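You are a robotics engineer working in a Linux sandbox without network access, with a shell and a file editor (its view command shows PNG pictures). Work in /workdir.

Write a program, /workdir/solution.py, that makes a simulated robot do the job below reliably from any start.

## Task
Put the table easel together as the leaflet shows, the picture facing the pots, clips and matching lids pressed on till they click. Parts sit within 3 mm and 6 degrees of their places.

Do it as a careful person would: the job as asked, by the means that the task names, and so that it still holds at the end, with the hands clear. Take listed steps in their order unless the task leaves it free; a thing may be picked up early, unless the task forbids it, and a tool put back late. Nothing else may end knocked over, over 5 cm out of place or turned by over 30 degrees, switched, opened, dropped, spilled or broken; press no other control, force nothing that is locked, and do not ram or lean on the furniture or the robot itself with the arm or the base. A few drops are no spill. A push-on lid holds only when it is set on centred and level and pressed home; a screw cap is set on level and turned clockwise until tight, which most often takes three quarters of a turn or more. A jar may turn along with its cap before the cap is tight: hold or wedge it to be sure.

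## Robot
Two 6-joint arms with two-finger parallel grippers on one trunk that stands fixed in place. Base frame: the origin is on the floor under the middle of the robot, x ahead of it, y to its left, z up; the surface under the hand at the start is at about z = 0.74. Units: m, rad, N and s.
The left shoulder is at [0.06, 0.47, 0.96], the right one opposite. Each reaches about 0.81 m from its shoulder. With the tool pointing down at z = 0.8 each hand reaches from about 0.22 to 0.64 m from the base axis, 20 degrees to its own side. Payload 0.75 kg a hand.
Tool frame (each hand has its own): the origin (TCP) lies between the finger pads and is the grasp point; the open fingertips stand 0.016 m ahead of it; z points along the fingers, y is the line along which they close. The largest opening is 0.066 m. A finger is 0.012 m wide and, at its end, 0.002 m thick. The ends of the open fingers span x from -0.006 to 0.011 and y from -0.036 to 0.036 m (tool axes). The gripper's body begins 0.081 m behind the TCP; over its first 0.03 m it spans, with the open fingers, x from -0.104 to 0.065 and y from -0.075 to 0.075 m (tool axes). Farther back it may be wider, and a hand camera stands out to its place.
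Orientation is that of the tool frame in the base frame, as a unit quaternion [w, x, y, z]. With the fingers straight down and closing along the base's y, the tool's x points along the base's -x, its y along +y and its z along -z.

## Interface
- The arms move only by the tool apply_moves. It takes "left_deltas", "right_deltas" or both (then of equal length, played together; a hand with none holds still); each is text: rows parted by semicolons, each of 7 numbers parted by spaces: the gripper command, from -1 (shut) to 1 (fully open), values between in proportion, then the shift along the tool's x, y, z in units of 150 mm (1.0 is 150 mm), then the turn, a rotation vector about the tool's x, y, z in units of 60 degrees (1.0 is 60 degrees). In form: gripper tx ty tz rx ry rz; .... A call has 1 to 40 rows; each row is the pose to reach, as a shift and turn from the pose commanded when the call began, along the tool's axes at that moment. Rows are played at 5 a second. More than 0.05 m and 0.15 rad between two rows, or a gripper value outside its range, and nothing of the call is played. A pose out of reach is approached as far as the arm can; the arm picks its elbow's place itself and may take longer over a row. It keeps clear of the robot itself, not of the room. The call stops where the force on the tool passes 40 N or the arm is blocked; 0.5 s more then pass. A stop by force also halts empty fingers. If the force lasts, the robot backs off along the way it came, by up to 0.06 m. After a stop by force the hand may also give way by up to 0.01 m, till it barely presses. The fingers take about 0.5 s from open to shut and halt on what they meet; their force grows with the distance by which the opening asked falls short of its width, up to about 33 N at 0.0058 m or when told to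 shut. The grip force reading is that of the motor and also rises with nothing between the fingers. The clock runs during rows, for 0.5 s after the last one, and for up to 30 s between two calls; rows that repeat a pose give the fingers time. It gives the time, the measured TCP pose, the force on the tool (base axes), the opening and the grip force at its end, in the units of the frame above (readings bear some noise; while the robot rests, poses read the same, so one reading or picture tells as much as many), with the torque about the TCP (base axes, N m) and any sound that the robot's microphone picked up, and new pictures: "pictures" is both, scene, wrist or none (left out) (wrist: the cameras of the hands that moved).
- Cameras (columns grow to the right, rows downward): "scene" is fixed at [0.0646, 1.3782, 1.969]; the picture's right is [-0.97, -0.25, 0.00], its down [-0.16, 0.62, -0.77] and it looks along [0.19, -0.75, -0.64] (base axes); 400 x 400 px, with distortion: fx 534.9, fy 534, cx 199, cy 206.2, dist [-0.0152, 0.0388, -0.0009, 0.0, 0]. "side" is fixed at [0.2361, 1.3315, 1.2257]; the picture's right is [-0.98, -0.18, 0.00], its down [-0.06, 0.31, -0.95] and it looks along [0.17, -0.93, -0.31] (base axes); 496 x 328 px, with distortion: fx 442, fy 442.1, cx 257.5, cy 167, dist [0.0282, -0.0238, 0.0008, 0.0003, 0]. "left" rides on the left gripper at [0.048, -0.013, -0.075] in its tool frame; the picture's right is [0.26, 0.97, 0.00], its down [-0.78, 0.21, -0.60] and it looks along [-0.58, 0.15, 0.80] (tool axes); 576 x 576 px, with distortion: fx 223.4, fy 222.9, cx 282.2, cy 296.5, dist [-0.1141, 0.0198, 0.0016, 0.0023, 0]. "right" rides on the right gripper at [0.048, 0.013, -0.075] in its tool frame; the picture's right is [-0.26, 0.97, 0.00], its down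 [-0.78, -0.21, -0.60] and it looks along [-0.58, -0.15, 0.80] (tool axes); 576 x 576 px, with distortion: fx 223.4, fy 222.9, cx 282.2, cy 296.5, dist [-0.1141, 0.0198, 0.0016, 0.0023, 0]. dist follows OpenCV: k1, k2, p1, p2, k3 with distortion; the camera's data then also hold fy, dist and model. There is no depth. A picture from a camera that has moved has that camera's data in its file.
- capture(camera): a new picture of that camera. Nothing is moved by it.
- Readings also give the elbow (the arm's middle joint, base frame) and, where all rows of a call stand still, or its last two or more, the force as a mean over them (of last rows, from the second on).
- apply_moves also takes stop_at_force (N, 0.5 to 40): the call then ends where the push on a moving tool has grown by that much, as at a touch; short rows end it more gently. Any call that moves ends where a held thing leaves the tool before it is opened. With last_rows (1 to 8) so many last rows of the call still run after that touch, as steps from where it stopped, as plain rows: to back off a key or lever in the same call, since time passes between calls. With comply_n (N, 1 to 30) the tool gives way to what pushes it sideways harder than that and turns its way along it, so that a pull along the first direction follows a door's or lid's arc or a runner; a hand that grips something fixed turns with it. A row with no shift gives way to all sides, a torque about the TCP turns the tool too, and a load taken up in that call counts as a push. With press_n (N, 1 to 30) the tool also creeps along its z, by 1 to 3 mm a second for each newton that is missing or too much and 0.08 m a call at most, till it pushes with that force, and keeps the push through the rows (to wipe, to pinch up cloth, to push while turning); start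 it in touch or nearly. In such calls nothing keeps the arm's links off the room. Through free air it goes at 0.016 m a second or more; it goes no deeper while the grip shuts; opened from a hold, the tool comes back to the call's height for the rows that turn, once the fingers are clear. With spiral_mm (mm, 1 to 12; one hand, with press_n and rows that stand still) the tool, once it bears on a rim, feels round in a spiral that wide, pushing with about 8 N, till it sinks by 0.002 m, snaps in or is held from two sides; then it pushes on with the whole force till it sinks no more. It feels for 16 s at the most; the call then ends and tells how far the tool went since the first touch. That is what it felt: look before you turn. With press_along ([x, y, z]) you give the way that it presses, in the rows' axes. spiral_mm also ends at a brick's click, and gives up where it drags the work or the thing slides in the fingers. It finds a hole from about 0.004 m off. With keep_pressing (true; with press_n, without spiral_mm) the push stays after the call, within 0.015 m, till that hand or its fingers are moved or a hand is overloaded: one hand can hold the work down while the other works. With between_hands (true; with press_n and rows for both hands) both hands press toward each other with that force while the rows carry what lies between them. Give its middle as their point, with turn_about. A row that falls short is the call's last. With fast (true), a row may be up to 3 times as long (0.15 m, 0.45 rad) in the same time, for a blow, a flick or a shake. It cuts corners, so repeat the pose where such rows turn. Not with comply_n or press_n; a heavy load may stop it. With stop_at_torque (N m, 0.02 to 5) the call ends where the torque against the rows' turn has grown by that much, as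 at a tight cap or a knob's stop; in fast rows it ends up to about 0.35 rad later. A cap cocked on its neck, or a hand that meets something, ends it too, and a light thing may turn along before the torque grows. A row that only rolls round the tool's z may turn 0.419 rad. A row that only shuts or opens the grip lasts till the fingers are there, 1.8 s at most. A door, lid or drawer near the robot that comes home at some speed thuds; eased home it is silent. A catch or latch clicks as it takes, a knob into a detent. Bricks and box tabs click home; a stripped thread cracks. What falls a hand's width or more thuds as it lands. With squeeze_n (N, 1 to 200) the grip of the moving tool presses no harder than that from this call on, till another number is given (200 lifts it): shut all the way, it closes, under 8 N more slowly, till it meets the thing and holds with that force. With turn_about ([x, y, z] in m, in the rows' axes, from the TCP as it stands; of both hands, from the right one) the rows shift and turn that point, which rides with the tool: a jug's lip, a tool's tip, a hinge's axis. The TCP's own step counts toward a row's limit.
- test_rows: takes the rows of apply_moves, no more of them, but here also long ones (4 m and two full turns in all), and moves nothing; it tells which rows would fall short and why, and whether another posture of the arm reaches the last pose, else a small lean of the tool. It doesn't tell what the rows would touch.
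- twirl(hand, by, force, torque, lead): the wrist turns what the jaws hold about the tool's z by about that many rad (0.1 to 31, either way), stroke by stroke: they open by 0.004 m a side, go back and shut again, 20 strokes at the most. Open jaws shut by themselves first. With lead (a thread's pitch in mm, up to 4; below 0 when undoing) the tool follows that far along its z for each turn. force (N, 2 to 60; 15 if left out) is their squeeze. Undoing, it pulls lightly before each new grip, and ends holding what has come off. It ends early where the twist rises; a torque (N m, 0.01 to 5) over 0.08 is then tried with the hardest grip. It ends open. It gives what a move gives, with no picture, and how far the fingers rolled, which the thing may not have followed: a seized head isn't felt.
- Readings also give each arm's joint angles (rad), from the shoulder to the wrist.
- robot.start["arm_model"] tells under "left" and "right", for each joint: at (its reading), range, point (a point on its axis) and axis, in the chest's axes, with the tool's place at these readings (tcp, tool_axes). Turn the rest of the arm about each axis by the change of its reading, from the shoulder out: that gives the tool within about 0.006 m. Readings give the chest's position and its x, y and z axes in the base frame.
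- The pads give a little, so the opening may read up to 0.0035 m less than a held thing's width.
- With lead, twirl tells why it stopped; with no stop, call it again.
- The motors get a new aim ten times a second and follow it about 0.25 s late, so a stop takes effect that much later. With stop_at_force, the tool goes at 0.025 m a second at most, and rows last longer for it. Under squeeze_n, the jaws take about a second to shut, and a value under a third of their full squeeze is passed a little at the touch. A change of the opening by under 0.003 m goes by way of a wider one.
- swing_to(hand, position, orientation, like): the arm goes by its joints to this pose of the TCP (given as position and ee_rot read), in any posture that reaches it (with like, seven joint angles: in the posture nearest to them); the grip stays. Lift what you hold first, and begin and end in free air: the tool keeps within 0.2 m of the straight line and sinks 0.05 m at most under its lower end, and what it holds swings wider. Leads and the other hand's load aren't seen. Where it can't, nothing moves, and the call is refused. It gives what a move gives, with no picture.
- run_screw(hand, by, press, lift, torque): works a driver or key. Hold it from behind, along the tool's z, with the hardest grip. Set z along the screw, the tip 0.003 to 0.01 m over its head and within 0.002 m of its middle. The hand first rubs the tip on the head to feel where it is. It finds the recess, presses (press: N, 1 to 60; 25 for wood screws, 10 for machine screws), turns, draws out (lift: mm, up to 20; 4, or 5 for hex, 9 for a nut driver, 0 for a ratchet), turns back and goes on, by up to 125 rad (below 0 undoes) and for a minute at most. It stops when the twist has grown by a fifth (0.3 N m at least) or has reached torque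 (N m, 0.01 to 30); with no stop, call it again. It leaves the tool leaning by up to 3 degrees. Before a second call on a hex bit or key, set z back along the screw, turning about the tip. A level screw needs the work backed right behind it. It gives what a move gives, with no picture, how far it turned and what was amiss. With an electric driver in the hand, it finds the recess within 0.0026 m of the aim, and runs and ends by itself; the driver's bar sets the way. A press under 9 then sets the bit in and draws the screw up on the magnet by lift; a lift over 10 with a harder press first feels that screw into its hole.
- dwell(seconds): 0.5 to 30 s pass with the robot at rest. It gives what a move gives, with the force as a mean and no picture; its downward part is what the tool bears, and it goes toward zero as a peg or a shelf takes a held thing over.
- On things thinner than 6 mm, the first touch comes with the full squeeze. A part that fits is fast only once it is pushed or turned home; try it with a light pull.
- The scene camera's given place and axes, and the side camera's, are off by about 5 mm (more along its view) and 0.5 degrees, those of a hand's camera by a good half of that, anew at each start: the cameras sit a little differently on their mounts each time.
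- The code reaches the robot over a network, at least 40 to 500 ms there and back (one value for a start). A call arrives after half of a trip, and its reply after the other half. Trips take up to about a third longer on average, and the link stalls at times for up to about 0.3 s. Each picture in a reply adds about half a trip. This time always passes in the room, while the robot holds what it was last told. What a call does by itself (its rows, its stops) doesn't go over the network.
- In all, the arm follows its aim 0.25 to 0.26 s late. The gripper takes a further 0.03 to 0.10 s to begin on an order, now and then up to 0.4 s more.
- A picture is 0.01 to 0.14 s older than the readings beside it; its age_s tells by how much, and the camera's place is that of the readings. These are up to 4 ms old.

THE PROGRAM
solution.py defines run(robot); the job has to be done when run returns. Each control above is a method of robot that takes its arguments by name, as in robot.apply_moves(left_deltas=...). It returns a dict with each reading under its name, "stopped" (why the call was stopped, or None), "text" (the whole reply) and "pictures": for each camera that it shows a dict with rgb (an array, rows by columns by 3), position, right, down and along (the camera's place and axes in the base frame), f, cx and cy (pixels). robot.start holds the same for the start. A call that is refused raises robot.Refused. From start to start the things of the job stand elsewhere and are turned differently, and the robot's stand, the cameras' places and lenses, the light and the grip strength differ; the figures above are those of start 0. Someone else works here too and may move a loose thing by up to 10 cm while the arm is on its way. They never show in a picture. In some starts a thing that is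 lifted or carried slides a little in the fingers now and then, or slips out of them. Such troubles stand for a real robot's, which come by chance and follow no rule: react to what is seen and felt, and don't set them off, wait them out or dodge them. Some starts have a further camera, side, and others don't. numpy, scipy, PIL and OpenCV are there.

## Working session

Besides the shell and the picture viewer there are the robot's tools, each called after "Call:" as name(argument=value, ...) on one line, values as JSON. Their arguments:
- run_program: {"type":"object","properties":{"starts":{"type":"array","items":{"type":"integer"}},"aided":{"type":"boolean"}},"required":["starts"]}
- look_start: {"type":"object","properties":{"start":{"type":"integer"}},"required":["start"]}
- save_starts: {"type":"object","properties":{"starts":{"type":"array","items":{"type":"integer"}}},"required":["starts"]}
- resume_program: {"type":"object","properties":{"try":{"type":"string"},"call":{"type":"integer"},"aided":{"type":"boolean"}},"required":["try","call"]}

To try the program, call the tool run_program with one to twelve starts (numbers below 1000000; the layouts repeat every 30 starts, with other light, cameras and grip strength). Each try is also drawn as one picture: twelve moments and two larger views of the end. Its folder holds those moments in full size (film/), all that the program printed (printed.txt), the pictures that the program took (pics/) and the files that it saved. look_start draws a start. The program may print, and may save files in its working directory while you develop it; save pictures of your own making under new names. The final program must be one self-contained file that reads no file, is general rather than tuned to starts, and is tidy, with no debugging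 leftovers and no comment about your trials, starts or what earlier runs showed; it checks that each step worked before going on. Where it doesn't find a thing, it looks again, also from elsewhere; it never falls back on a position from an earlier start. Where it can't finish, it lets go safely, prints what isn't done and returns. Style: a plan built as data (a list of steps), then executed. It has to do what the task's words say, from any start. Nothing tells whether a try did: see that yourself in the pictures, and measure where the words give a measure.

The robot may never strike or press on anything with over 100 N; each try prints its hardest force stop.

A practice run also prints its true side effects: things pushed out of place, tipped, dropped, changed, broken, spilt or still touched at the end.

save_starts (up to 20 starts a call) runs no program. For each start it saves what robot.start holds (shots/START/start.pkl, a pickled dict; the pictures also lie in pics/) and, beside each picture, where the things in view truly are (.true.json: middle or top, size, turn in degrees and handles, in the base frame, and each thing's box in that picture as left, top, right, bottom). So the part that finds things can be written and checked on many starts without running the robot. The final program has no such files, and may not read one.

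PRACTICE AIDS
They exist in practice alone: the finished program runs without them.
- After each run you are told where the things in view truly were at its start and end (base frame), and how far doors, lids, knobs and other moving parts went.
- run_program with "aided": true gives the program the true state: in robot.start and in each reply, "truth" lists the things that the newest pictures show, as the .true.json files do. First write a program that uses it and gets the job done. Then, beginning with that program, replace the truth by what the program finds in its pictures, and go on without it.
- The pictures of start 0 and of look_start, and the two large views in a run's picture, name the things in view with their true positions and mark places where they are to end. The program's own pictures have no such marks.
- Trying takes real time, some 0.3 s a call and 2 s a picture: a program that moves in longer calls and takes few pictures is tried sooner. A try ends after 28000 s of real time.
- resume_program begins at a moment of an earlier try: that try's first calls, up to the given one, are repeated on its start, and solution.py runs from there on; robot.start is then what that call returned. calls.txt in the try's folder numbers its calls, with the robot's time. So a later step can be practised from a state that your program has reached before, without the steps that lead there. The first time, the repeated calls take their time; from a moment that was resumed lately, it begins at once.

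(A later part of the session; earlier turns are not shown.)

```bash
cd /workdir; cat src/a_pose.py src/b_kin.py src/c_shape.py src/d_parts.py
```

```text
"""Puts the table easel together.

The hand cameras find every part by fitting its known shape to colours and edges. The arms are calibrated
against the easel's base, the base is turned to where both arms reach it, and each part is then picked up,
lined up over its place under both hand cameras, pressed home and checked.
"""
import copy
import itertools
from dataclasses import dataclass

import cv2
import numpy as np
from scipy.ndimage import gaussian_filter1d
from scipy.optimize import least_squares
from scipy.sparse import csr_matrix
from scipy.sparse.csgraph import dijkstra
from scipy.spatial import cKDTree
from scipy.spatial.distance import cdist
from scipy.spatial.transform import Rotation

MM = 1e-3
DEG = np.pi / 180
TABLE = 0.74
X, Y, Z = np.eye(3)
norm = np.linalg.norm
RANDOM = np.random.default_rng(0)


class Trouble(Exception):
    """A step did not go as planned."""


# ---------------------------------------------------------------- poses (4 x 4 matrices, single or stacked)

def pose(place=(0, 0, 0), turn=(0, 0, 0)):
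    """The pose with this origin and rotation vector."""
    place, turn = np.broadcast_arrays(np.asarray(place, float), np.asarray(turn, float))
    T = np.zeros(place.shape[:-1] + (4, 4))
    T[..., :3, :3] = Rotation.from_rotvec(turn.reshape(-1, 3).copy()).as_matrix().reshape(place.shape + (3,))
    T[..., :3, 3] = place
    T[..., 3, 3] = 1
    return T


def spin(axis, angle):
    return pose(turn=np.multiply.outer(angle, axis))


def frame(place, x, y, z):
    T = np.eye(4)
    u, _, v = np.linalg.svd(np.column_stack([x, y, z]))
    T[:3, :3], T[:3, 3] = u @ v, place
    return T


def inv(T):
    return np.linalg.inv(T)


def apply(T, points):
    return points @ np.swapaxes(T[..., :3, :3], -1, -2) + T[..., None, :3, 3]


def nudge(T, twist):
    """T shifted, and turned about its own origin, along the outer axes."""
    out = pose(turn=twist[..., 3:]) @ T
    out[..., :3, 3] = T[..., :3, 3] + twist[..., :3]
    return out


def shifted(T, by):
    return pose(by) @ T


def twist_to(A, B):
    """The twist that nudges A to B."""
    turn = Rotation.from_matrix(B[..., :3, :3] @ np.swapaxes(A[..., :3, :3], -1, -2)).as_rotvec()
    return np.concatenate([B[..., :3, 3] - A[..., :3, 3], turn], -1)


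def apart(A, B):
    """Distance and angle between two poses."""
    twist = twist_to(A, B)
    return norm(twist[..., :3], axis=-1), norm(twist[..., 3:], axis=-1)


def yaw_of(T):
    return np.arctan2(T[..., 1, 0], T[..., 0, 0])


def level(T):
    """The like pose, flat on the table."""
    return pose(np.r_[T[:2, 3], TABLE], Z * yaw_of(T))


def unit(v):
    return v / (norm(v, axis=-1, keepdims=True) + 1e-12)


def dot(a, b):
    return (a * b).sum(-1)


def spread(shift, turn):
    """Standard deviations of a pose, from mm and degrees (one number or three each)."""
    return np.r_[np.broadcast_to(shift, 3) * MM, np.broadcast_to(turn, 3) * DEG]


# ---------------------------------------------------------------- the arms' kinematics

UPPER_ARM, FOREARM, HAND = np.hypot(0.3, 0.05955), 0.3, 0.1998
ELBOW_BEND = np.arctan2(0.05955, 0.3)
LOWEST = np.array([-2.9, -1.6, 0.2, -2.3, 0.22, -2.9])
HIGHEST = np.array([2.9, 1.215, 2.9, 2.3, 2.08, 2.9])
REACH, UTMOST_REACH = 0.585, 0.598  # from shoulder to wrist


def turned(axis, angle):
    """Like spin about a base axis, but quicker for many angles."""
    T = np.zeros(np.shape(angle) + (4, 4)) + np.eye(4)
    i, j = (axis + 1) % 3, (axis + 2) % 3
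    T[..., i, i] = T[..., j, j] = np.cos(angle)
    T[..., j, i] = np.sin(angle)
    T[..., i, j] = -np.sin(angle)
    return T


class Chain:
    """An ideal arm. Joint angles are the six that move; they may be stacked."""

    def __init__(self, side):
        self.side = side
        self.shoulder = np.array([0.06, 0.47 * side, 0.96])

    def links(self, q):
        """Poses of the turret, the forearm (at the elbow), the wrist and the tool."""
        q = np.moveaxis(q, -1, 0)
        turret = shifted(turned(2, -self.side * q[0]), self.shoulder)
        forearm = turret @ turned(1, q[1] + ELBOW_BEND) @ shifted(turned(1, q[2] - ELBOW_BEND), Z * UPPER_ARM)
        wrist = forearm @ shifted(turned(2, -self.side * q[3]), Z * FOREARM)
        return turret, forearm, wrist, wrist @ turned(1, q[4]) @ shifted(turned(2, -self.side * q[5]), Z * HAND)

    def tool(self, q):
        return self.links(q)[3]

    def stretch(self, T):
        return norm(T[..., :3, 3] - T[..., :3, 2] * HAND - self.shoulder, axis=-1)

    def joints(self, T):
        x, y, z = np.moveaxis(T[..., :3, 3] - T[..., :3, 2] * HAND - self.shoulder, -1, 0)
        span = self.stretch(T)
        corner = lambda near, far: np.arccos(np.clip((near ** 2 + span ** 2 - far ** 2) / (2 * near * span), -1, 1))
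        heading, slope = np.arctan2(y, x), np.arctan2(np.hypot(x, y), z)
        lift, fore = slope - corner(UPPER_ARM, FOREARM) - ELBOW_BEND, slope + corner(FOREARM, UPPER_ARM)
        M = turned(1, -fore) @ turned(2, -heading) @ T
        return np.stack([-self.side * heading, lift, fore - lift, -self.side * np.arctan2(M[..., 1, 2], M[..., 0, 2]),
                         np.arccos(np.clip(M[..., 2, 2], -1, 1)), -self.side * np.arctan2(M[..., 2, 1], -M[..., 2, 0])], -1)

    def levers(self, q):
        """The lever with which the arm's weight loads each joint."""
        turret, forearm, wrist, tool = self.links(q)
        elbow, joint, hand = forearm[..., :3, 3], wrist[..., :3, 3], wrist[..., :3, 3] + 0.09 * tool[..., :3, 2]
        ahead, moment = turret[..., :3, 0], np.cross(Z, hand - joint)
        out = np.zeros(np.shape(q))
        out[..., 1] = dot(0.4 * elbow + 0.3 * joint + 0.3 * hand - self.shoulder, ahead)
        out[..., 2] = dot((joint + hand) / 2 - elbow, ahead)
        out[..., 3] = -self.side * dot(moment, wrist[..., :3, 2])
        out[..., 4] = dot(moment, wrist[..., :3, 1])
        return out

    def rest_offset(self, q, direction):
        """Where soft joints with friction come to rest, relative to their command, after moving in a direction."""
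        levers = self.levers(q)
        middle = [0, 0.006, 0.007, 0, 0.0005, -0.0007] + levers * [0, 0.05, 0, 0.09, 0.03, 0]
        return middle - direction * ([0.003, 0.010, 0.009, 0.004, 0.0055, 0.0042] + levers * [0, 0.03, 0, 0, 0, 0])


# ---------------------------------------------------------------- shapes

class Shape:
    """A rigid shape, as points along its edges (to match with pictures) and triangles (to tell what hides what).

    It is drawn in mm and kept in m."""
    SPACING = 2.5

    def __init__(self):
        self.edges, self.facets = [], []

    def edge(self, a, b, normal, other, convex=True):
        count = max(1, int(norm(b - a) / self.SPACING))
        for t in (np.arange(count) + 0.5) / count:
            self.edges.append(np.r_[(a + t * (b - a)) * MM, unit(b - a), normal, other, convex, norm(b - a) / count * MM])

    def face(self, loop, normal, weight=1):
        """A fan of signed triangles, so that concave faces and holes need no cutting up."""
        fan = [(loop[0], b, c) for b, c in zip(loop[1:], loop[2:])]
        areas = np.array([np.cross(b - a, c - a) @ normal for a, b, c in fan])
        for (a, b, c), area in zip(fan, areas):
            if abs(area) > 1e-9:
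                self.facets.append(np.r_[a * MM, b * MM, c * MM, normal, weight * np.sign(area * areas.sum())])

    def prism(self, outline, axis, low, high, pocket=False, top=None):
        """An outline drawn out along an axis, where it may taper to `top`; a pocket is cut into the face at `high`."""
        up = np.eye(3)[axis]
        lower = np.insert(np.array(outline, float), axis, low, axis=1)
        upper = np.insert(np.array(outline if top is None else top, float), axis, high, axis=1)
        after = np.roll(lower, -1, 0)
        walls = unit(np.cross(after - lower, upper - lower)) * np.sign(np.cross(lower, after).sum(0) @ up) * (-1 if pocket else 1)
        self.face(upper, up, -1 if pocket else 1)
        self.face(lower, up if pocket else -up)
        for i in range(len(lower)):
            self.face(np.array([lower[i - 1], lower[i], upper[i], upper[i - 1]]), walls[i - 1])
            self.edge(upper[i - 1], upper[i], up, walls[i - 1])
            if not pocket:
                self.edge(lower[i - 1], lower[i], -up, walls[i - 1])
                self.edge(lower[i], upper[i], walls[i - 1], walls[i], (after[i] - lower[i]) @ walls[i - 1] < 0)
        return self

    def lathe(self, profile, count=32):
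        """A closed profile of (radius, height), going up on the outside, turned about z."""
        profile = np.array(profile, float)
        ring = lambda r, z, shift=0: np.insert(circle(0, 0, r, count, shift), 2, z, axis=1)
        steps = unit(np.roll(profile, -1, 0) - profile)
        normals = [ring(dz, -dr, 0.5) for dr, dz in steps]
        for k, (radius, height) in enumerate(profile):
            here, there = ring(radius, height), ring(*profile[(k + 1) % len(profile)])
            convex = steps[k - 1, 0] * steps[k, 1] > steps[k - 1, 1] * steps[k, 0]
            for i in range(count):
                if radius > 0 or norm(there[i, :2]) > 0:
                    self.face(np.array([here[i - 1], here[i], there[i], there[i - 1]]), normals[k][i - 1])
                if radius > 0:
                    self.edge(here[i - 1], here[i], normals[k - 1][i - 1], normals[k][i - 1], convex)
                if steps[k, 1] > 0.9 and radius > 0:
                    self.edge(here[i], there[i], normals[k][i - 1], normals[k][i])
        return self

    def paint(self, outline, axis, level, facing):
        """A border between two colours on a face."""
        loop = np.insert(np.array(outline, float), axis, level, axis=1)
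        for i in range(len(loop)):
            self.edge(loop[i - 1], loop[i], facing * np.eye(3)[axis], facing * np.eye(3)[axis], False)
        return self

    def done(self):
        edges, facets = np.array(self.edges), np.array(self.facets)
        self.points, self.tangents, self.normals, self.others = np.split(edges[:, :12], 4, 1)
        self.convex, self.lengths = edges[:, 12] > 0, edges[:, 13]
        bend = dot(self.normals, self.others)
        self.sharp = (bend < 0.6) | (bend > 0.99999)
        self.ranks = np.arange(len(edges)) * 0.618034 % 1
        self.corners, self.facing, self.weights = facets[:, :9].reshape(-1, 3, 3), facets[:, 9:12], facets[:, 12]
        self.low, self.high = self.corners.min((0, 1)), self.corners.max((0, 1))
        self.middle, self.radius = (self.low + self.high) / 2, norm(self.high - self.low) / 2
        return self

    def hides(self, eye, points):
        """Which points the shape hides from the eye (all in its own frame)."""
        rays = points - eye
        hidden = np.zeros(len(points), bool)
        near = norm(np.cross(unit(rays), self.middle - eye), axis=1) < self.radius
        if near.any():
            depth = dot(self.corners[:, 0] - eye, self.facing)
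            front = depth < 0
            a, b, c = np.moveaxis(self.corners[front] - eye, 1, 0)
            rays = rays[near]
            sides = [rays @ np.cross(u, v).T > 0 for u, v in ((a, b), (b, c), (c, a))]
            before = (rays - unit(rays) * 0.7 * MM) @ self.facing[front].T < depth[front]
            hidden[near] = ((sides[0] == sides[1]) & (sides[1] == sides[2]) & before) @ self.weights[front] > 0.5
        return hidden


def circle(x, y, radius, count=24, shift=0):
    angles = (np.arange(count) + shift) * 2 * np.pi / count
    return np.c_[x + radius * np.cos(angles), y + radius * np.sin(angles)]


def rectangle(x0, x1, y0, y1):
    return [(x0, y0), (x1, y0), (x1, y1), (x0, y1)]


def notch(start, end, rim, floor, chamfer):
    """The corners of a notch whose mouth is chamfered, in the order from start to end."""
    wide, deep = chamfer * np.sign(end - start), rim + chamfer * np.sign(floor - rim)
    return [(start - wide, rim), (start, deep), (start, floor), (end, floor), (end, deep), (end + wide, rim)]


# ---------------------------------------------------------------- the parts (drawn in mm)

def box(x0, x1, y0, y1, z0, z1, radius=0, tip=0):
    """A box, grown sideways by a radius and tipped about x: its pose, its half sizes and the radius."""
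    low, high = np.array([x0, y0, z0]) * MM, np.array([x1, y1, z1]) * MM
    return pose((low + high) / 2, X * tip * DEG), (high - low) / 2, radius * MM


def grips(points, closing, width, angles=range(-90, 91, 10)):
    """Tool poses that pinch these points, from above and leaning to either side, each with the width between the pads."""
    ahead = frame((0, 0, 0), np.cross(closing, -Z), closing, -Z) if abs(closing[2]) < 0.5 else frame((0, 0, 0), X, Z, -Y)
    return [(pose(np.array(point) * MM) @ ahead @ spin(Y, angle * DEG) @ spin(Z, flip) @ pose(-PINCH), width * MM)
            for point in points for angle in angles for flip in (0, np.pi)]


class Kind:
    """What is known of a sort of thing: its shape, its colour, boxes that enclose it, and how it can lie and be held."""

    def __init__(self, name, colour, shape, boxes, turns=1, lying=(), fitting=(), other=(), tilts=()):
        self.name, self.colour, self.shape, self.boxes = name, colour, shape.done(), boxes
        self.symmetries = spin(Z, np.arange(turns) * 2 * np.pi / turns)
        self.round = turns > 2
        # A thin thing can also be pinched askew: it tilts by an angle about some height, if the fingers gape so much more.
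        tilted = [(turn @ pose(Z * z * MM, X * sign * angle * DEG) @ pose(-Z * z * MM), gape * MM)
                  for angle, z, gape in tilts for sign in (-1, 1) for turn in self.symmetries]
        self.variants = np.array([*self.symmetries, *[T for T, _ in tilted]])
        self.gapes = 2 * PLAY + np.array([0] * turns + [gape for _, gape in tilted])
        stances = [np.eye(4)] + [pose(turn=np.array(turn) * DEG) for turn in lying]
        self.stances = [shifted(T, Z * (TABLE - apply(T, shape.points)[:, 2].min())) for T in stances]
        self.grips = np.array([T for T, _ in [*fitting, *other]])
        self.widths = np.array([width for _, width in [*fitting, *other]])
        self.fitting = np.arange(len(self.grips)) < len(fitting)
        self.skin = shape.points[shape.ranks < shape.lengths / (12 * MM)]


def finger_section(sign, width, x0, x1, y0, y1):
    return rectangle(x0, x1, sign * (width / MM / 2 + y0), sign * (width / MM / 2 + y1))


def finger(sign, width):
    """The corners of a finger's blade and of its root, in the tool's frame."""
    layer = lambda z, *bounds: np.insert(finger_section(sign, width, *bounds), 2, z, axis=1) * MM
    return (np.vstack([layer(16, *BLADE_TIP), layer(-40, *BLADE_ROOT)]), np.vstack([layer(z, -28, 25, 6.5, 27.5) for z in (-39, -70)]))


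def fingertips_shape():
    shape = Shape()
    for sign in (-1, 1):
        shape.prism(finger_section(sign, OPEN, *BLADE_ROOT), 2, -40, 16, top=finger_section(sign, OPEN, *BLADE_TIP))
    shape.edges = [edge for edge in shape.edges if edge[2] > -26 * MM]
    return shape


OPEN = 0.066
PLAY = 0.006  # the least gap between an open finger and the thing
BLADE_TIP, BLADE_ROOT = (-2, 7.7, 0, 1.65), (-22.8, 18.8, 5.7, 26.5)
FINGERTIPS = Kind('fingertips', None, fingertips_shape(), [])
FINGERTIPS.shape.sharp[:] = False
PINCH = np.array([2.8, 0, 11]) * MM
WELLS, PAINTS = (-75, 0, 75), ('yellow', 'red', 'brown')
SLOPE = 15 * DEG
ALL_ROUND = range(-180, 180, 15)


def base_shape():
    shape = Shape().prism(rectangle(-130, 130, -102.5, 102.5), 2, 0, 20)
    for x in (-90, 90):
        shape.prism(rectangle(x - 5, x + 5, 12, 72.6), 2, 6, 20, pocket=True)
    for x in WELLS:
        shape.prism(circle(x, -67.5, 21), 2, 6, 20, pocket=True).paint(circle(x, -67.5, 29), 2, 20, 1)
    return shape


def side_shape():
    tab = [(-16.5, 13), (-16.5, 3), (-13.5, 0), (40.4, 0), (43.4, 3), (43.4, 13)]
    top = [(63.5, 13), (50.3, 153), *notch(35.5, 25.4, 153, 140.8, 2), (4.3, 153)]
    foot = [(-26.6, 36.8), *notch(-37.5, -47.6, 36.8, 24.7, 2), (-63.5, 36.8), (-63.5, 13)]
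    return Shape().prism(tab + top + foot, 0, -4.5, 4.5)


def rail_shape():
    bottom = [(-110, 0), *notch(-95.1, -84.9, 0, 10, 2), *notch(84.9, 95.1, 0, 10, 2), (110, 0)]
    return Shape().prism(bottom + [(110, 34), (-110, 34)], 1, -4.5, 4.5)


def picture_shape():
    top = [(105, 148), *notch(76, 44.3, 148, 143, 1.8), *notch(-44.3, -76, 148, 143, 1.8), (-105, 148)]
    shape = Shape().prism([(-105, 0), (105, 0)] + top, 1, -3, 3)
    for outline in rectangle(-97.5, 97.5, 9.5, 138.1), circle(-35, 84, 11.5), circle(39, 71.1, 9.1):
        shape.paint(outline, 1, -3, -1)
    return shape


def rest_shape():
    bar = [(-75, 10), (75, 10), (75, 26), *[p for y in (52, 0, -52) for p in notch(y + 5, y - 5, 26, 14, 0.1)], (-75, 26)]
    return Shape().prism(rectangle(-75, 75, -75, 75), 2, 0, 10).prism(bar, 0, -70, -50).prism(bar, 0, 50, 70)


BASE = Kind('base', 'bright', base_shape(), [box(-130, 130, -102.5, 102.5, 0, 20)],
            fitting=grips([(-37.5, -67.5, 16), (37.5, -67.5, 16)], X, 33, range(-40, 41, 10)),
            other=grips([(-116, 42, 16), (116, 42, 16)], X, 35, range(-40, 41, 10)))
SIDE = Kind('side', 'green', side_shape(),
            [box(-4.5, 4.5, -63.5, 63.5, 13, 37), box(-4.5, 4.5, -16.5, 43.4, 0, 13), box(-4.5, 4.5, 4, 57, 37, 153),
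             box(-4.5, 4.5, -11, 21, 31, 151, tip=-15), box(-4.5, 4.5, 40, 58, 14, 152, tip=5.4)],
            lying=[(0, 90, 0), (0, -90, 0)],
            fitting=grips([(0, 13.5, z) for z in (50, 75, 100, 120)], X, 9),
            other=grips([(0, 45, 60), (0, 35, 115), (0, -5, 35)], X, 9, ALL_ROUND)
            + grips([(0, 25, 130)], Y, 53, ALL_ROUND) + grips([(0, -30, 25)], Z, 24, ALL_ROUND))
RAIL = Kind('rail', 'orange', rail_shape(), [box(-110, 110, -4.5, 4.5, 0, 34)], 2, lying=[(90, 0, 0)],
            fitting=grips([(x, 0, 20) for x in (0, 20, 40, 60)], Y, 9) + grips([(x, 2.5, 17) for x in (0, 30)], Z, 34, ALL_ROUND),
            other=grips([(80, 0, 24), (100, 0, 24)], Y, 9) + grips([(65, 2.5, 17)], Z, 34, ALL_ROUND),
            tilts=[(18, 20, 8), (30, 22, 12), (45, 25, 16)])
PICTURE = Kind('picture', 'pale', picture_shape(), [box(-105, 105, -3, 3, 0, 148)], lying=[(-90, 0, 0), (90, 0, 0)],
               fitting=grips([(x, 0, 132) for x in (-88, -30, 0, 30, 88)], Y, 6),
               other=grips([(-85, 0, 100), (85, 0, 100)], Y, 6, range(-120, 121, 15)), tilts=[(9, 6, 44), (19, 70, 48), (28, 95, 48)])
CLIP = Kind('clip', 'grey', Shape().prism([(-9, 0), *notch(-3.4, 3.4, 0, 16, 2.3), (9, 0), (9, 30), (-9, 30)], 0, -15, 15),
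            [box(-15, 15, -9, 9, 0, 30)], 2, lying=[(90, 0, 0), (0, 90, 0), (180, 0, 0)],
            fitting=grips([(0, 0, 20)], Y, 18),
            other=grips([(0, 0, 15)], Y, 18, ALL_ROUND) + grips([(0, 0, 20)], X, 30, ALL_ROUND) + grips([(0, 0, 15)], Z, 30, ALL_ROUND))
POT_SHAPE = Shape().lathe([(0, 0), (18, 0), (20, 2), (20, 35.3), (17.7, 35.3), (17.7, 44), (15, 44), (15, 37), (0, 37)])
LID_SHAPE = Shape().lathe([(18.5, 0), (22, 0), (22, 12.6), (7.2, 12.6), (7.2, 9), (18.5, 9)])
POTS = {colour: Kind(colour + ' pot', colour, POT_SHAPE, [box(0, 0, 0, 0, 0, 44, 20)], 24, lying=[(90, 0, 0)],
                     fitting=grips([(0, 0, 25)], Y, 40, range(0, 61, 5)), other=grips([(0, 0, 18)], Y, 40, ALL_ROUND))
        for colour in PAINTS}
LIDS = {colour: Kind(colour + ' lid', colour, LID_SHAPE, [box(0, 0, 0, 0, 0, 12.6, 22)], 24,
                     fitting=grips([(0, 0, 8.5)], Y, 44, range(0, 61, 5)), other=grips([(0, 0, 6.3)], Y, 44, ALL_ROUND))
        for colour in PAINTS}
BLOCK = Kind('slotted block', 'brown', Shape().prism(rectangle(-70, 70, -57.5, 57.5), 2, 0, 30), [box(-70, 70, -57.5, 57.5, 0, 30)], 2)
REST = Kind('slotted rest', 'brown', rest_shape(), [box(-75, 75, -75, 75, 0, 14), box(-70, -50, -75, 75, 0, 26), box(50, 70, -75, 75, 0, 26)], 2)
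LEAFLET = Kind('leaflet', 'pale', Shape().prism([(-96.5, 0), (-95.5, 0), (45, 265), (44, 265)], 0, -210, 210),
               [box(-210, 210, -29, -22, -18, 283, tip=-28), box(-210, 210, -90, 97, 0, 12), box(-210, 210, 0, 97, 0, 170)])


class Thing:
    """A thing on the table. Its pose is kept relative to what carries it: a hand, the base, or nothing."""

    def __init__(self, kind, T):
        self.kind, self.carrier, self.relative = kind, None, T

    @property
    def T(self):
        return self.relative if self.carrier is None else self.carrier.T @ self.relative

    @T.setter
    def T(self, T):
        self.relative = T if self.carrier is None else inv(self.carrier.T) @ T

    @property
    def middle(self):
        return apply(self.T, self.kind.shape.middle)[0]

    def ride(self, carrier):
        T, self.carrier = self.T, carrier
        self.T = T

    def boxes(self, T=None):
        T = self.T if T is None else T
        return [(T @ place, half, radius) for place, half, radius in self.kind.boxes]


# ---------------------------------------------------------------- distances

TABLE_TOP = box(-2000, 2000, -2000, 2000, 0, TABLE / MM)
TRUNK = [box(-200, 178, -600, 600, 780, 842), box(60, 60, 470, 470, 830, 1000, 85), box(60, 60, -470, -470, 830, 1000, 85)]


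def distances(points, solid):
    """Signed distances of points from a box."""
    T, half, radius = solid
    over = abs((points - T[:3, 3]) @ T[:3, :3]) - half
    x, y, z = over[..., 0], over[..., 1], over[..., 2]
    flat = np.hypot(np.maximum(x, 0), np.maximum(y, 0)) + np.minimum(np.maximum(x, y), 0) - radius
    return np.hypot(np.maximum(flat, 0), np.maximum(z, 0)) + np.minimum(np.maximum(flat, z), 0)


def clearance(centres, radii, boxes, enough=0.04):
    """For each set of balls, the least distance to any box, up to `enough`."""
    least = np.full(len(centres), enough)
    if len(centres):
        low, high = centres.min(1) - np.max(radii) - enough, centres.max(1) + np.max(radii) + enough
        for solid in boxes:
            middle, extent = solid[0][:3, 3], abs(solid[0][:3, :3]) @ solid[1] + solid[2]
            near = ((low < middle + extent) & (high > middle - extent)).all(1) & (least > -0.02)
            if near.any():
                least[near] = np.minimum(least[near], (distances(centres[near], solid) - radii).min(1))
    return least


def hand_balls(width):
    """Balls (centre and radius) that fill the gripper, in the tool's frame, for one opening or several."""
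    depth = np.array([0, 0.07, 0.15, 0.25, 0.37, 0.5, 0.65, 0.82, 1])[:, None]
    tips, roots = rectangle(-2, 7.7, 0, 1.7) + [(2.8, 0)], rectangle(-23, 21, 5.7, 26.5) + [(0, 5.7)]
    blade = np.vstack([np.r_[tip, 16, 0] + depth * np.r_[np.subtract(root, tip), -56, 0] for tip, root in zip(tips, roots)])
    jaw = np.vstack([blade, [(x, 17, z, 12) for x in (-19, -2, 15) for z in (-48, -66)]]) * MM
    jaw = jaw + np.multiply.outer(width, [[0, 0.5, 0, 0]])
    body = [(x, y, -92, 14) for x in (-8, 8) for y in range(-60, 61, 20)] + [(x, y, -104, 15) for x in (-22, 20) for y in (-18, 18)]
    body += [(x, y, z, 0) for x in (-21, -7, 7, 21) for y in (-75, 75) for z in (-78, -102)] + [(50, y, -93, 19) for y in (-14, 14)]
    body += [(x, y, z, 25) for x, z in ((-92, -116), (-70, -110)) for y in (-8, 8)]
    body += [(-46, 0, -120, 18), (0, 0, -130, 42), (0, 0, -170, 36), (0, 0, -205, 40)]
    return np.concatenate([jaw, jaw * [1, -1, 1, 1], np.broadcast_to(np.array(body) * MM, jaw.shape[:-2] + (len(body), 4))], -2)
```

```bash
cd /workdir; cat src/e_view.py src/f_match.py src/f_seek.py
```

```text
# ---------------------------------------------------------------- pictures

TABLE_BLUE = np.array([130, 152, 178])
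COLOURS = {  # hue (degrees), saturation and brightness, each from and to, in a light that makes the table TABLE_BLUE
    'blue': ((195, 255), (0.1, 0.5), (-0.8, 1)),
    'green': ((97, 135), (0.3, 3), (-3, 0.3)),
    'yellow': ((70, 100), (0.3, 5), (-1.2, 1)),
    'orange': ((25, 66), (0.5, 4), (-1.3, 1)),
    'red': ((-15, 20), (0.3, 4), (-1.5, 1)),
    'brown': ((10, 60), (0.07, 0.8), (-1.6, 0)),
    'grey': ((170, 290), (0, 0.3), (-3, -0.45)),
    'dark': ((0, 360), (0, 0.4), (-4, -0.45)),
    'pale': ((10, 100), (0, 3), (-0.9, 1)),
    'bright': ((25, 100), (0, 0.7), (0, 1))}


def named_likeness(colour, levels):
    red, green, blue = np.moveaxis(levels, -1, 0)
    hues, saturations, brightnesses = COLOURS[colour]
    saturation, hue = np.hypot(red - green, green - blue), np.arctan2(green - blue, red - green) / DEG
    brightness = np.maximum(np.maximum(red, green), blue) - np.log(TABLE_BLUE[2], dtype=np.float32)
    off_hue = np.maximum(abs((hue - sum(hues) / 2 + 180) % 360 - 180) - (hues[1] - hues[0]) / 2, 0) * DEG
    beyond = lambda value, low, high: value - np.clip(value, low, high)
    return np.exp(-(off_hue * saturation / (0.03 + 0.06 * saturation)) ** 2 - (beyond(saturation, *saturations) / 0.07) ** 2
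                  - (beyond(brightness, *brightnesses) / 0.12) ** 2)


class View:
    """A picture with its camera's lens and pose."""

    def __init__(self, picture):
        self.rgb, self.T, self.blue = np.ascontiguousarray(picture['rgb']), np.eye(4), TABLE_BLUE
        self.focal = np.array([picture['f'], picture.get('fy', picture['f'])])
        self.centre = np.array([picture['cx'], picture['cy']]) - 0.7
        self.lens = np.array(picture['dist'], float)
        self.size = np.array(self.rgb.shape[1::-1])
        self.free = np.ones(self.rgb.shape[:2], np.uint8)

    def project(self, points, T=None):
        """Pixels of points; those behind the camera or far to its side land outside the picture."""
        T = self.T if T is None else T
        local = (points - T[:3, 3]) @ T[:3, :3]
        depth = np.maximum(local[..., 2], np.hypot(local[..., 0], local[..., 1]) / 2.5 + 1e-9)
        x, y = local[..., 0] / depth, local[..., 1] / depth
        k1, k2, p1, p2, k3 = self.lens
        r = x * x + y * y
        gain = 1 + r * (k1 + r * (k2 + r * k3))
        bent = [x * gain + 2 * p1 * x * y + p2 * (r + 2 * x * x), y * gain + p1 * (r + 2 * y * y) + 2 * p2 * x * y]
        return np.stack(bent, -1) * self.focal + self.centre

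    def shows(self, pixels, border=4):
        inside = ((pixels > border) & (pixels < self.size - 1 - border)).all(-1)
        column, row = np.moveaxis(np.where(inside[..., None], pixels + 0.5, 0).astype(int), -1, 0)
        return inside & (self.free[row, column] > 0)

    def colours(self, points):
        """The colours at those points that the picture shows, and which these are."""
        pixels = self.project(points)
        shown = self.shows(pixels)
        column, row = (pixels[shown] + 0.5).astype(int).T
        return self.rgb[row, column], shown

    def likeness(self, colour, rgb):
        """How much colours of this picture are like a named one, from 0 to 1; overexposed ones may be brighter than they read."""
        levels = np.log((np.maximum(rgb, 0, dtype=np.float32) + 4) * (TABLE_BLUE / (self.blue + 4)).astype(np.float32))
        likeness, clipped = named_likeness(colour, levels), (rgb > 249).any(-1)
        for more in ((0.3, 0.3, 0), (0.45, 0.15, 0), (0.15, 0.1, 0)):
            likeness[clipped] = np.maximum(likeness[clipped], named_likeness(colour, levels[clipped] + (rgb[clipped] > 249) * more))
        return likeness

    def outline(self, shape, T, blockers=(), spacing=4):
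        """The visible edge points of a shape: their numbers, pixels, normals in the picture, and which lie on its rim."""
        eye = apply(inv(T), self.T[:3, 3])[0]
        sight = eye - shape.points
        front, other = dot(shape.normals, sight) > 0, dot(shape.others, sight) > 0
        rim = (front != other) & shape.convex
        length = shape.lengths * norm(np.cross(shape.tangents, sight), axis=1) / dot(sight, sight) * self.focal[0]
        chosen = np.flatnonzero((rim | front & other & shape.sharp) & (shape.ranks < length / spacing))
        chosen = chosen[self.shows(self.project(apply(T, shape.points[chosen])))]
        for body, place in [(shape, T), *blockers]:
            local = apply(inv(place), np.vstack([self.T[:3, 3], apply(T, shape.points[chosen])]))
            chosen = chosen[~body.hides(local[0], local[1:])]
        points = shape.points[chosen]
        pixels = self.project(apply(T, points))
        along = unit(self.project(apply(T, points + shape.tangents[chosen] * 1e-5)) - pixels)
        normals = along[:, ::-1] * [1, -1]
        outward = np.cross(shape.tangents[chosen], sight[chosen])
        outward *= np.sign(dot(outward, shape.normals[chosen] + shape.others[chosen]))[:, None]
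        normals[dot(normals, self.project(apply(T, points + outward * 1e-4)) - pixels) < 0] *= -1
        past = points + unit(outward) * norm(sight[chosen], axis=1)[:, None] / self.focal[0]
        return chosen, pixels, normals, rim[chosen] & ~shape.hides(eye, eye + 3 * (past - eye))

    def peaks(self, colour, pixels, normals, rim, reach):
        """Edges along each normal, per half pixel: their exact offsets, and from 0 to 1 how well they suit a thing of this colour."""
        steps = np.arange(-np.ceil(reach) - 2, np.ceil(reach) + 2.1, 0.5)
        lines, across = pixels[:, None] + normals[:, None] * steps[:, None], normals[:, None, ::-1] * [1, -1]
        profiles = sum(cv2.remap(self.rgb, (lines + k * across).astype(np.float32), None, cv2.INTER_CUBIC,
                                 borderMode=cv2.BORDER_REPLICATE).astype(np.float32) for k in (-1, 0, 1)) / 3
        slope = norm(gaussian_filter1d(profiles, 1.3, axis=1, order=1), axis=2)[:, 3:-3] * 2
        before, here, after = slope[:, :-2], slope[:, 1:-1], slope[:, 2:]
        exact = steps[4:-4] + np.clip(0.25 * (before - after) / np.minimum(before - 2 * here + after, -1e-6), -0.3, 0.3)
        strength = ((here >= before) & (here > after) & (here > 3)) * here ** 2 / (here ** 2 + 45)
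        if colour not in (None, 'pale', 'bright'):
            likeness = self.likeness('dark' if colour == 'grey' else colour, profiles)
            inside, outside = np.maximum(likeness[:, :-8], likeness[:, 2:-6]), likeness[:, 8:]
            strength *= 0.25 + 0.75 * np.where(rim[:, None], inside * (1 - 0.4 * outside), np.maximum(inside, outside))
        return exact, strength

    def hide(self, points):
        """Takes the hull of these points out of what the picture shows."""
        pixels = self.project(points[(points - self.T[:3, 3]) @ self.T[:3, 2] > 0])
        if len(pixels) > 2:
            hull = cv2.convexHull(pixels.astype(np.int32))
            cv2.polylines(cv2.fillConvexPoly(self.free, hull, 0), [hull], True, 0, 9)

    def hide_balls(self, centres, radii):
        ranges = norm(centres - self.T[:3, 3], axis=1)
        ahead = (centres - self.T[:3, 3]) @ self.T[:3, 2] > 0.4 * ranges
        for pixel, radius in zip(self.project(centres[ahead]), (radii / ranges)[ahead] * self.focal[0]):
            cv2.circle(self.free, pixel.astype(int).tolist(), int(1.15 * radius) + 2, 0, -1)


# ---------------------------------------------------------------- fitting shapes to pictures

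def edge_points(view, kind, T, blockers, origin):
    """A thing's edge points in a picture, without those that could be mixed up with a parallel edge close by: their
    pixels and normals, which lie on its rim, and how far each moves along its normal per twist about an origin."""
    index, pixels, normals, rim = view.outline(kind.shape, T, blockers)
    i, j = cKDTree(pixels).query_pairs(4.5, output_type='ndarray').T
    gap = abs(dot(pixels[i] - pixels[j], normals[i]))
    close = (gap > 0.5) & (gap < 2.8) & (abs(dot(normals[i], normals[j])) > 0.95)
    keep = rim | ~np.isin(np.arange(len(index)), np.r_[i[close], j[close]])
    points, pixels, normals = apply(T, kind.shape.points[index[keep]]), pixels[keep], normals[keep]
    slope = np.stack([dot(view.project(points + axis * 1e-6) - pixels, normals) * 1e6 for axis in np.eye(3)], 1)
    return pixels, normals, rim[keep], np.hstack([slope, np.cross(points - origin, slope)])


def search(slopes, exact, strength, sd, count=240):
    """The twist under which most edge points meet an edge of the picture.

    Many guesses each pair one point after another with an edge, taking next a point that they are still unsure
    of; now and then the guesses that fit all points best replace the others."""
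    reach = (strength.shape[1] - 1) / 4
    twists, covariances = np.zeros((count, 6)), np.tile(np.diag(sd ** 2), (count, 1, 1))
    each, points = np.arange(count), np.arange(len(slopes))
    for blur in (5, 3.5, 2.5, 2):
        for _ in range(5):
            offered = RANDOM.integers(len(slopes), size=(count, 7))
            pulls = slopes[offered] @ covariances
            variances = dot(pulls, slopes[offered]) + 1.2
            best = each, variances.argmax(1)
            point, pull, variance = offered[best], pulls[best], variances[best][:, None]
            surprise = exact[point] - dot(slopes[point], twists)[:, None]
            odds = np.cumsum(strength[point] ** 2 * np.exp(-surprise ** 2 / variance / 2), 1)
            drawn = (odds < RANDOM.random((count, 1)) * (odds[:, -1:] + 0.08)).sum(1)
            gain = pull / variance * (drawn < odds.shape[1])[:, None]
            twists += gain * surprise[each, np.minimum(drawn, odds.shape[1] - 1)][:, None]
            covariances -= gain[:, :, None] * pull[:, None]
        table = np.pad(strength, ((0, 0), (12, 12)))
        table = np.max([np.roll(table, k, 1) * np.exp(-(k / blur) ** 2) for k in range(-6, 7)], 0)
        columns = np.clip(np.rint((twists @ slopes.T + reach) * 2 + 12).astype(int), 0, table.shape[1] - 1)
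        merit = table[points, columns].mean(1) - 0.004 * ((twists / sd) ** 2).sum(1)
        keep = np.argsort(-merit)[each % (count // 5)]
        twists, covariances = twists[keep], covariances[keep]
    return twists[0]


def match(views, parts, sd, blockers=(), pivot=None):
    """The motion that brings the edges of some parts (kind and pose) onto those of the pictures.

    It is sought within a few standard deviations, which hold in the pivot's frame, or else about the first part's origin."""
    start = pivot = pose(parts[0][1][:3, 3]) if pivot is None else pivot
    for scale in (1, 0.4, 0.16):
        motion = pivot @ inv(start)
        bodies = [(kind.shape, motion @ T) for kind, T in parts]
        seen = [(view, kind, edge_points(view, kind, motion @ T, [*blockers, *bodies[:k], *bodies[k + 1:]], pivot[:3, 3]))
                for view in views for k, (kind, T) in enumerate(parts)]
        slopes = np.vstack([points[3] for *_, points in seen]) @ np.kron(np.eye(2), pivot[:3, :3])
        if len(slopes) < 10:
            break
        reach = min(2.2 * np.percentile(norm(slopes * sd * scale, axis=1), 80), 40) + 2
        if scale == 1 or reach > 5:
            peaks = [view.peaks(kind.colour, *points[:3], reach) for view, kind, points in seen if len(points[0])]
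            pivot = pivot @ nudge(np.eye(4), search(slopes, *np.hstack(peaks), sd * scale))
    return pivot @ inv(start)


class Sighting:
    """A thing fitted to one picture from a pose that is nearly right: how well it fits, and what that tells about its pose."""

    def __init__(self, view, kind, T, sd, blockers=()):
        self.view, self.camera, self.T, self.quality, self.count = view, view.T, T, 0, 0
        for reach in (2.5, 1.6):
            pixels, normals, rim, slopes = edge_points(view, kind, self.T, blockers, self.T[:3, 3])
            if len(pixels) < 10:
                return
            exact, strength = view.peaks(kind.colour, pixels, normals, rim, reach)
            nearest = np.arange(len(pixels)), (strength * np.exp(-(exact / reach) ** 2)).argmax(1)
            offsets, strength, twist = exact[nearest], strength[nearest], np.zeros(6)
            for _ in range(4):
                weights = strength / (1 + ((offsets - slopes @ twist) * 3 / reach) ** 2)
                information, pull = slopes.T * weights @ slopes, slopes.T * weights @ offsets
                twist = np.linalg.solve(information + np.diag(sd ** -2), pull + twist_to(self.T, T) / sd ** 2)
            self.T = nudge(self.T, twist)
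        self.count = len(pixels)
        self.quality = np.mean(np.minimum(strength * 2, 1) * np.exp(-((offsets - slopes @ twist) / 1.1) ** 2))
        self.covariance = np.linalg.inv(information + np.diag(spread(100, 100) ** -2))
        self.best = self.covariance @ (pull - information @ twist)
        self.weigh(spread(0.05, 0.02))

    def weigh(self, slack):
        """Prepares `misfit` for a camera whose pose is unsure by so much."""
        lever = np.eye(6)
        lever[:3, 3:] = np.cross(self.T[:3, 3] - self.camera[:3, 3], np.eye(3))
        self.root = np.linalg.inv(np.linalg.cholesky(self.covariance + lever * slack ** 2 @ lever.T))
        return self

    def misfit(self, camera, T):
        """How far the picture disagrees with the camera and the thing being at these poses, in standard deviations."""
        return self.root @ (twist_to(self.T, self.camera @ inv(camera) @ T) - self.best)


def adjust(spreads, misfits):
    """The corrections, each about as large as its spread, under which the misfits are least."""
    sd = np.array(spreads)
    fit = least_squares(lambda x: np.concatenate([x, *misfits(x.reshape(sd.shape) * sd)]), np.zeros(sd.size),
                        loss='soft_l1', f_scale=2, ftol=1e-3, max_nfev=15, x_scale=10)
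    return fit.x.reshape(sd.shape) * sd


def locate(views, kind, T, sd, blockers=()):
    """The pose near T that fits several pictures best, its quality from 0 to 1, and how many edge points tell so."""
    found = match(views, [(kind, T)], sd, blockers) @ T
    slack = spread(1, 0.2)
    sightings = [Sighting(view, kind, found, np.minimum(sd, spread(1.5, 1)), blockers) for view in views]
    sightings = [sighting.weigh(slack) for sighting in sightings if sighting.count]
    if not sightings:
        return T, 0, 0
    counts = np.array([sighting.count for sighting in sightings])
    quality = np.average([sighting.quality for sighting in sightings], weights=np.sqrt(counts))
    twist, = adjust([sd], lambda x: [sighting.misfit(sighting.camera, nudge(T, x[0])) for sighting in sightings])
    return nudge(T, twist), quality, counts.sum()


# ---------------------------------------------------------------- finding things anywhere on the table

CELL = 5 * MM
GRID = np.stack(np.meshgrid(np.arange(0.1, 1.1, CELL), np.arange(-0.8, 0.8, CELL), [TABLE], indexing='ij'), -1)[:, :, 0]
LEVELS = np.array([6, 16, 28, 40, 70, 110]) * MM


def blockers_of(things):
    return [(thing.kind.shape, thing.T) for thing in things]


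def clearest(views, kind, T, blockers, most=4):
    """Those few views that show most of a thing."""
    counts = np.array([len(view.outline(kind.shape, T, blockers)[0]) for view in views])
    return [views[k] for k in np.argsort(-counts)[:most] if counts[k] >= max(10, counts.max() / 4)]


def collide(one, other):
    """Whether two things would be in each other; parts may sit in slots and wells."""
    slotted = {one.kind, other.kind} & {BASE, BLOCK, REST} or one.carrier or other.carrier
    return clearance(apply(one.T, one.kind.skin)[None], 0, other.boxes())[0] < (-0.018 if slotted else -0.004)


def painted(views, colour, T, points, facing):
    """How much these points on a face have this colour, in the views that see that face."""
    views = [view for view in views if (view.T[:3, 3] - apply(T, points)[0]) @ T[:3, :3] @ facing > 0]
    return np.concatenate([[0], *[view.likeness(colour, view.colours(apply(T, points))[0]) for view in views]]).mean()


def front_shown(views, kind, T):
    return painted(views, 'yellow', T, np.insert(circle(-35, 84, 19), 1, -3, axis=1) * MM, -Y) if kind is PICTURE else 0


class Evidence:
    """Maps of an area of the table, at several heights, of how well the pictures agree on a colour."""

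    def __init__(self, views, known=(), area=np.ones(GRID.shape[:2], bool)):
        self.views, self.known, self.area, self.samples = views, list(known), area, {}

    def sample(self, view, level, pale):
        """Cells that a view shows at a height with the table behind them (for pale things, the bare table), and their colours."""
        if (view, level, pale) not in self.samples:
            cells, eye = np.flatnonzero(self.area), view.T[:3, 3]
            points = GRID.reshape(-1, 3)[cells] + Z * level
            landing = eye + (points - eye) * (eye[2] - TABLE) / max(eye[2] - TABLE - level, 0.01)
            i, j = np.clip(np.rint((landing - GRID[0, 0])[:, :2] / CELL).astype(int), 0, np.subtract(self.area.shape, 1)).T
            keep = np.flatnonzero(self.area[i, j] & view.shows(view.project(points)))
            for thing in self.known:
                if pale or thing.kind.shape.high[2] > 0.1:
                    local = apply(inv(thing.T), np.vstack([eye, (landing if pale else points)[keep]]))
                    keep = keep[~thing.kind.shape.hides(local[0], local[1:])]
            self.samples[view, level, pale] = cells[keep].astype(np.int32), view.colours(points[keep])[0]
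        return self.samples[view, level, pale]

    def of(self, colour, level):
        total, weight = np.zeros(self.area.size), np.full(self.area.size, 0.2)
        for view in self.views:
            cells, rgb = self.sample(view, level, colour == 'pale')
            rays = view.T[:3, 3] - GRID.reshape(-1, 3)[cells] - Z * level
            worth = abs(rays[:, 2]) / (0.2 + norm(rays, axis=1)) ** 2
            total[cells] += worth * view.likeness(colour, rgb)
            weight[cells] += worth
        agreed = (total / weight).reshape(self.area.shape).astype(np.float32)
        for solid in [solid for thing in self.known for solid in thing.boxes()]:
            agreed[distances(GRID + Z * level, solid) < 4 * MM] = 0
        return agreed

    def table(self):
        """The cells that belong to the table."""
        blue = cv2.morphologyEx((self.of('blue', 0) > 0.5).astype(np.uint8), cv2.MORPH_OPEN, np.ones((5, 5)))
        _, labels, sizes, _ = cv2.connectedComponentsWithStats(blue)
        cells = np.argwhere(blue * (sizes[labels, cv2.CC_STAT_AREA] > 1500))
        if not len(cells):
            raise Trouble('the table is not in view')
        corners = cv2.boxPoints(cv2.minAreaRect(cells[:, ::-1].astype(np.int32)))
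        return cv2.erode(cv2.fillConvexPoly(np.zeros_like(blue), np.rint(corners).astype(np.int32), 1), np.ones((5, 5))) > 0

    def guesses(self, kind):
        """The poses at which a thing's colour fills its outline and stops there, each after its score, best first."""
        reach = np.arange(-int(kind.shape.radius / CELL) - 5, int(kind.shape.radius / CELL) + 6) * CELL
        patch = np.stack(np.meshgrid(reach, reach, [TABLE], indexing='ij'), -1)[:, :, 0]
        found = []
        for lying, stance in enumerate(kind.stances):
            height = 0.02 if kind is LEAFLET else apply(stance, kind.skin)[:, 2].max() - TABLE
            levels = {LEVELS[abs(LEVELS - share * height).argmin()] for share in (0.35, 0.75)}
            maps = {level: self.of(kind.colour, level) for level in levels}
            turns = 1 if lying else len(kind.symmetries)
            poses = spin(Z, np.arange(0, 360 / turns, 15 if turns > 2 else 10) * DEG) @ stance
            poses = shifted(poses, -apply(poses, kind.shape.middle)[:, 0] * [1, 1, 0])
            scores = np.zeros((len(poses), *GRID.shape[:2]), np.float32)
            for (score, T), level in itertools.product(zip(scores, poses), levels):
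                gap = np.min([distances(patch + Z * min(level, height), solid) for solid in Thing(kind, T).boxes()], 0)
                inside, around = gap < 2.5 * MM, (gap > 10 * MM) & (gap < 24 * MM)
                score += cv2.filter2D(maps[level], -1, inside / inside.sum() - 0.8 * around / around.sum()) / len(levels)
            best = scores.max(0)
            for i, j in np.argwhere((best == cv2.dilate(best, np.ones((7, 7)))) & (best > 0.12)):
                T = shifted(poses[scores[:, i, j].argmax()], GRID[i, j] * [1, 1, 0])
                found.append((best[i, j] - 0.06 * bool(lying), T))
        if kind is PICTURE:
            rests = [thing.T for thing in self.known if thing.kind is REST] or [T for _, T in self.guesses(REST)[:1]]
            found += [(0.7, T @ spin(Z, turn * np.pi / 2) @ pose((0, 0.052, 0.004))) for T in rests for turn in range(4)]
        return sorted(found, key=lambda guess: -guess[0])

    def find(self, kind, riders=(), tries=9):
        """A thing of this kind that is not known yet, or None. Riders are things that stand on it."""
        results = []
        for score, guess in self.guesses(kind)[:tries]:
            for T in ways_round(kind, guess):
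                T, sd = self.seated(kind, T)
                blockers = blockers_of(self.known) + [(rider.kind.shape, T @ rider.relative) for rider in riders]
                views = clearest(self.views, kind, T, blockers)
                if views:
                    T, quality, count = locate(views, kind, T, sd, blockers)
                    T, quality, count = locate(views, kind, T, sd / 2, blockers) if 0.4 < quality < 0.8 else (T, quality, count)
                    if quality > 0.48 and not any(collide(Thing(kind, T), thing) for thing in self.known):
                        likely = 0.3 * score + 0.15 * front_shown(views, kind, T) - 0.08 * (T[2, 2] < -0.7)
                        results.append((quality - 3 / count + likely, len(results), T))
            if results and max(results)[0] > 0.95:
                break
        if results and max(results)[0] > 0.68:
            self.known.append(Thing(kind, max(results)[2]))
            self.known[-1].quality = sorted(r[0] for r in results)[::-1]  # DEV
            return self.known[-1]

    def seated(self, kind, T):
        """A guess lifted onto what may bear it, and how unsure it is."""
        if kind in (SIDE, PICTURE, RAIL):
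            return shifted(T, Z * 0.01), spread([*(8 + 14 * abs(T[:2, 0]) * (kind is not SIDE)), 8], [4, 4, 6])
        if kind in (LEAFLET, BASE):
            return T, spread([15, 15, 2], [0.5, 0.5, 5])
        middle = apply(T, kind.shape.middle)[0]
        floors = [apply(thing.T, thing.kind.skin)[:, 2].max() for thing in self.known if thing.kind in (BASE, BLOCK, REST)
                  and distances(np.r_[middle[:2], TABLE + 0.005], thing.boxes()[0]) < 0]
        return (shifted(T, Z * (max(floors) - TABLE)), spread(7, [5, 5, 10])) if floors else (T, spread([6, 6, 1.5], [0.7, 0.7, 10]))


def ways_round(kind, T):
    """The poses of a thing that fill the same outline as T."""
    about_middle = lambda turn: T @ pose(kind.shape.middle) @ turn @ pose(-kind.shape.middle)
    if kind is RAIL and abs(T[2, 2]) > 0.7:
        return [T, about_middle(spin(X, np.pi))]
    if kind.round and abs(T[2, 2]) > 0.7:
        return [T, about_middle(spin(X, np.pi))] if kind in LIDS.values() else [T]
    return [T, about_middle(spin(T[2, :3], np.pi / (2 if kind in (CLIP, BLOCK, REST) else 1)))]
```

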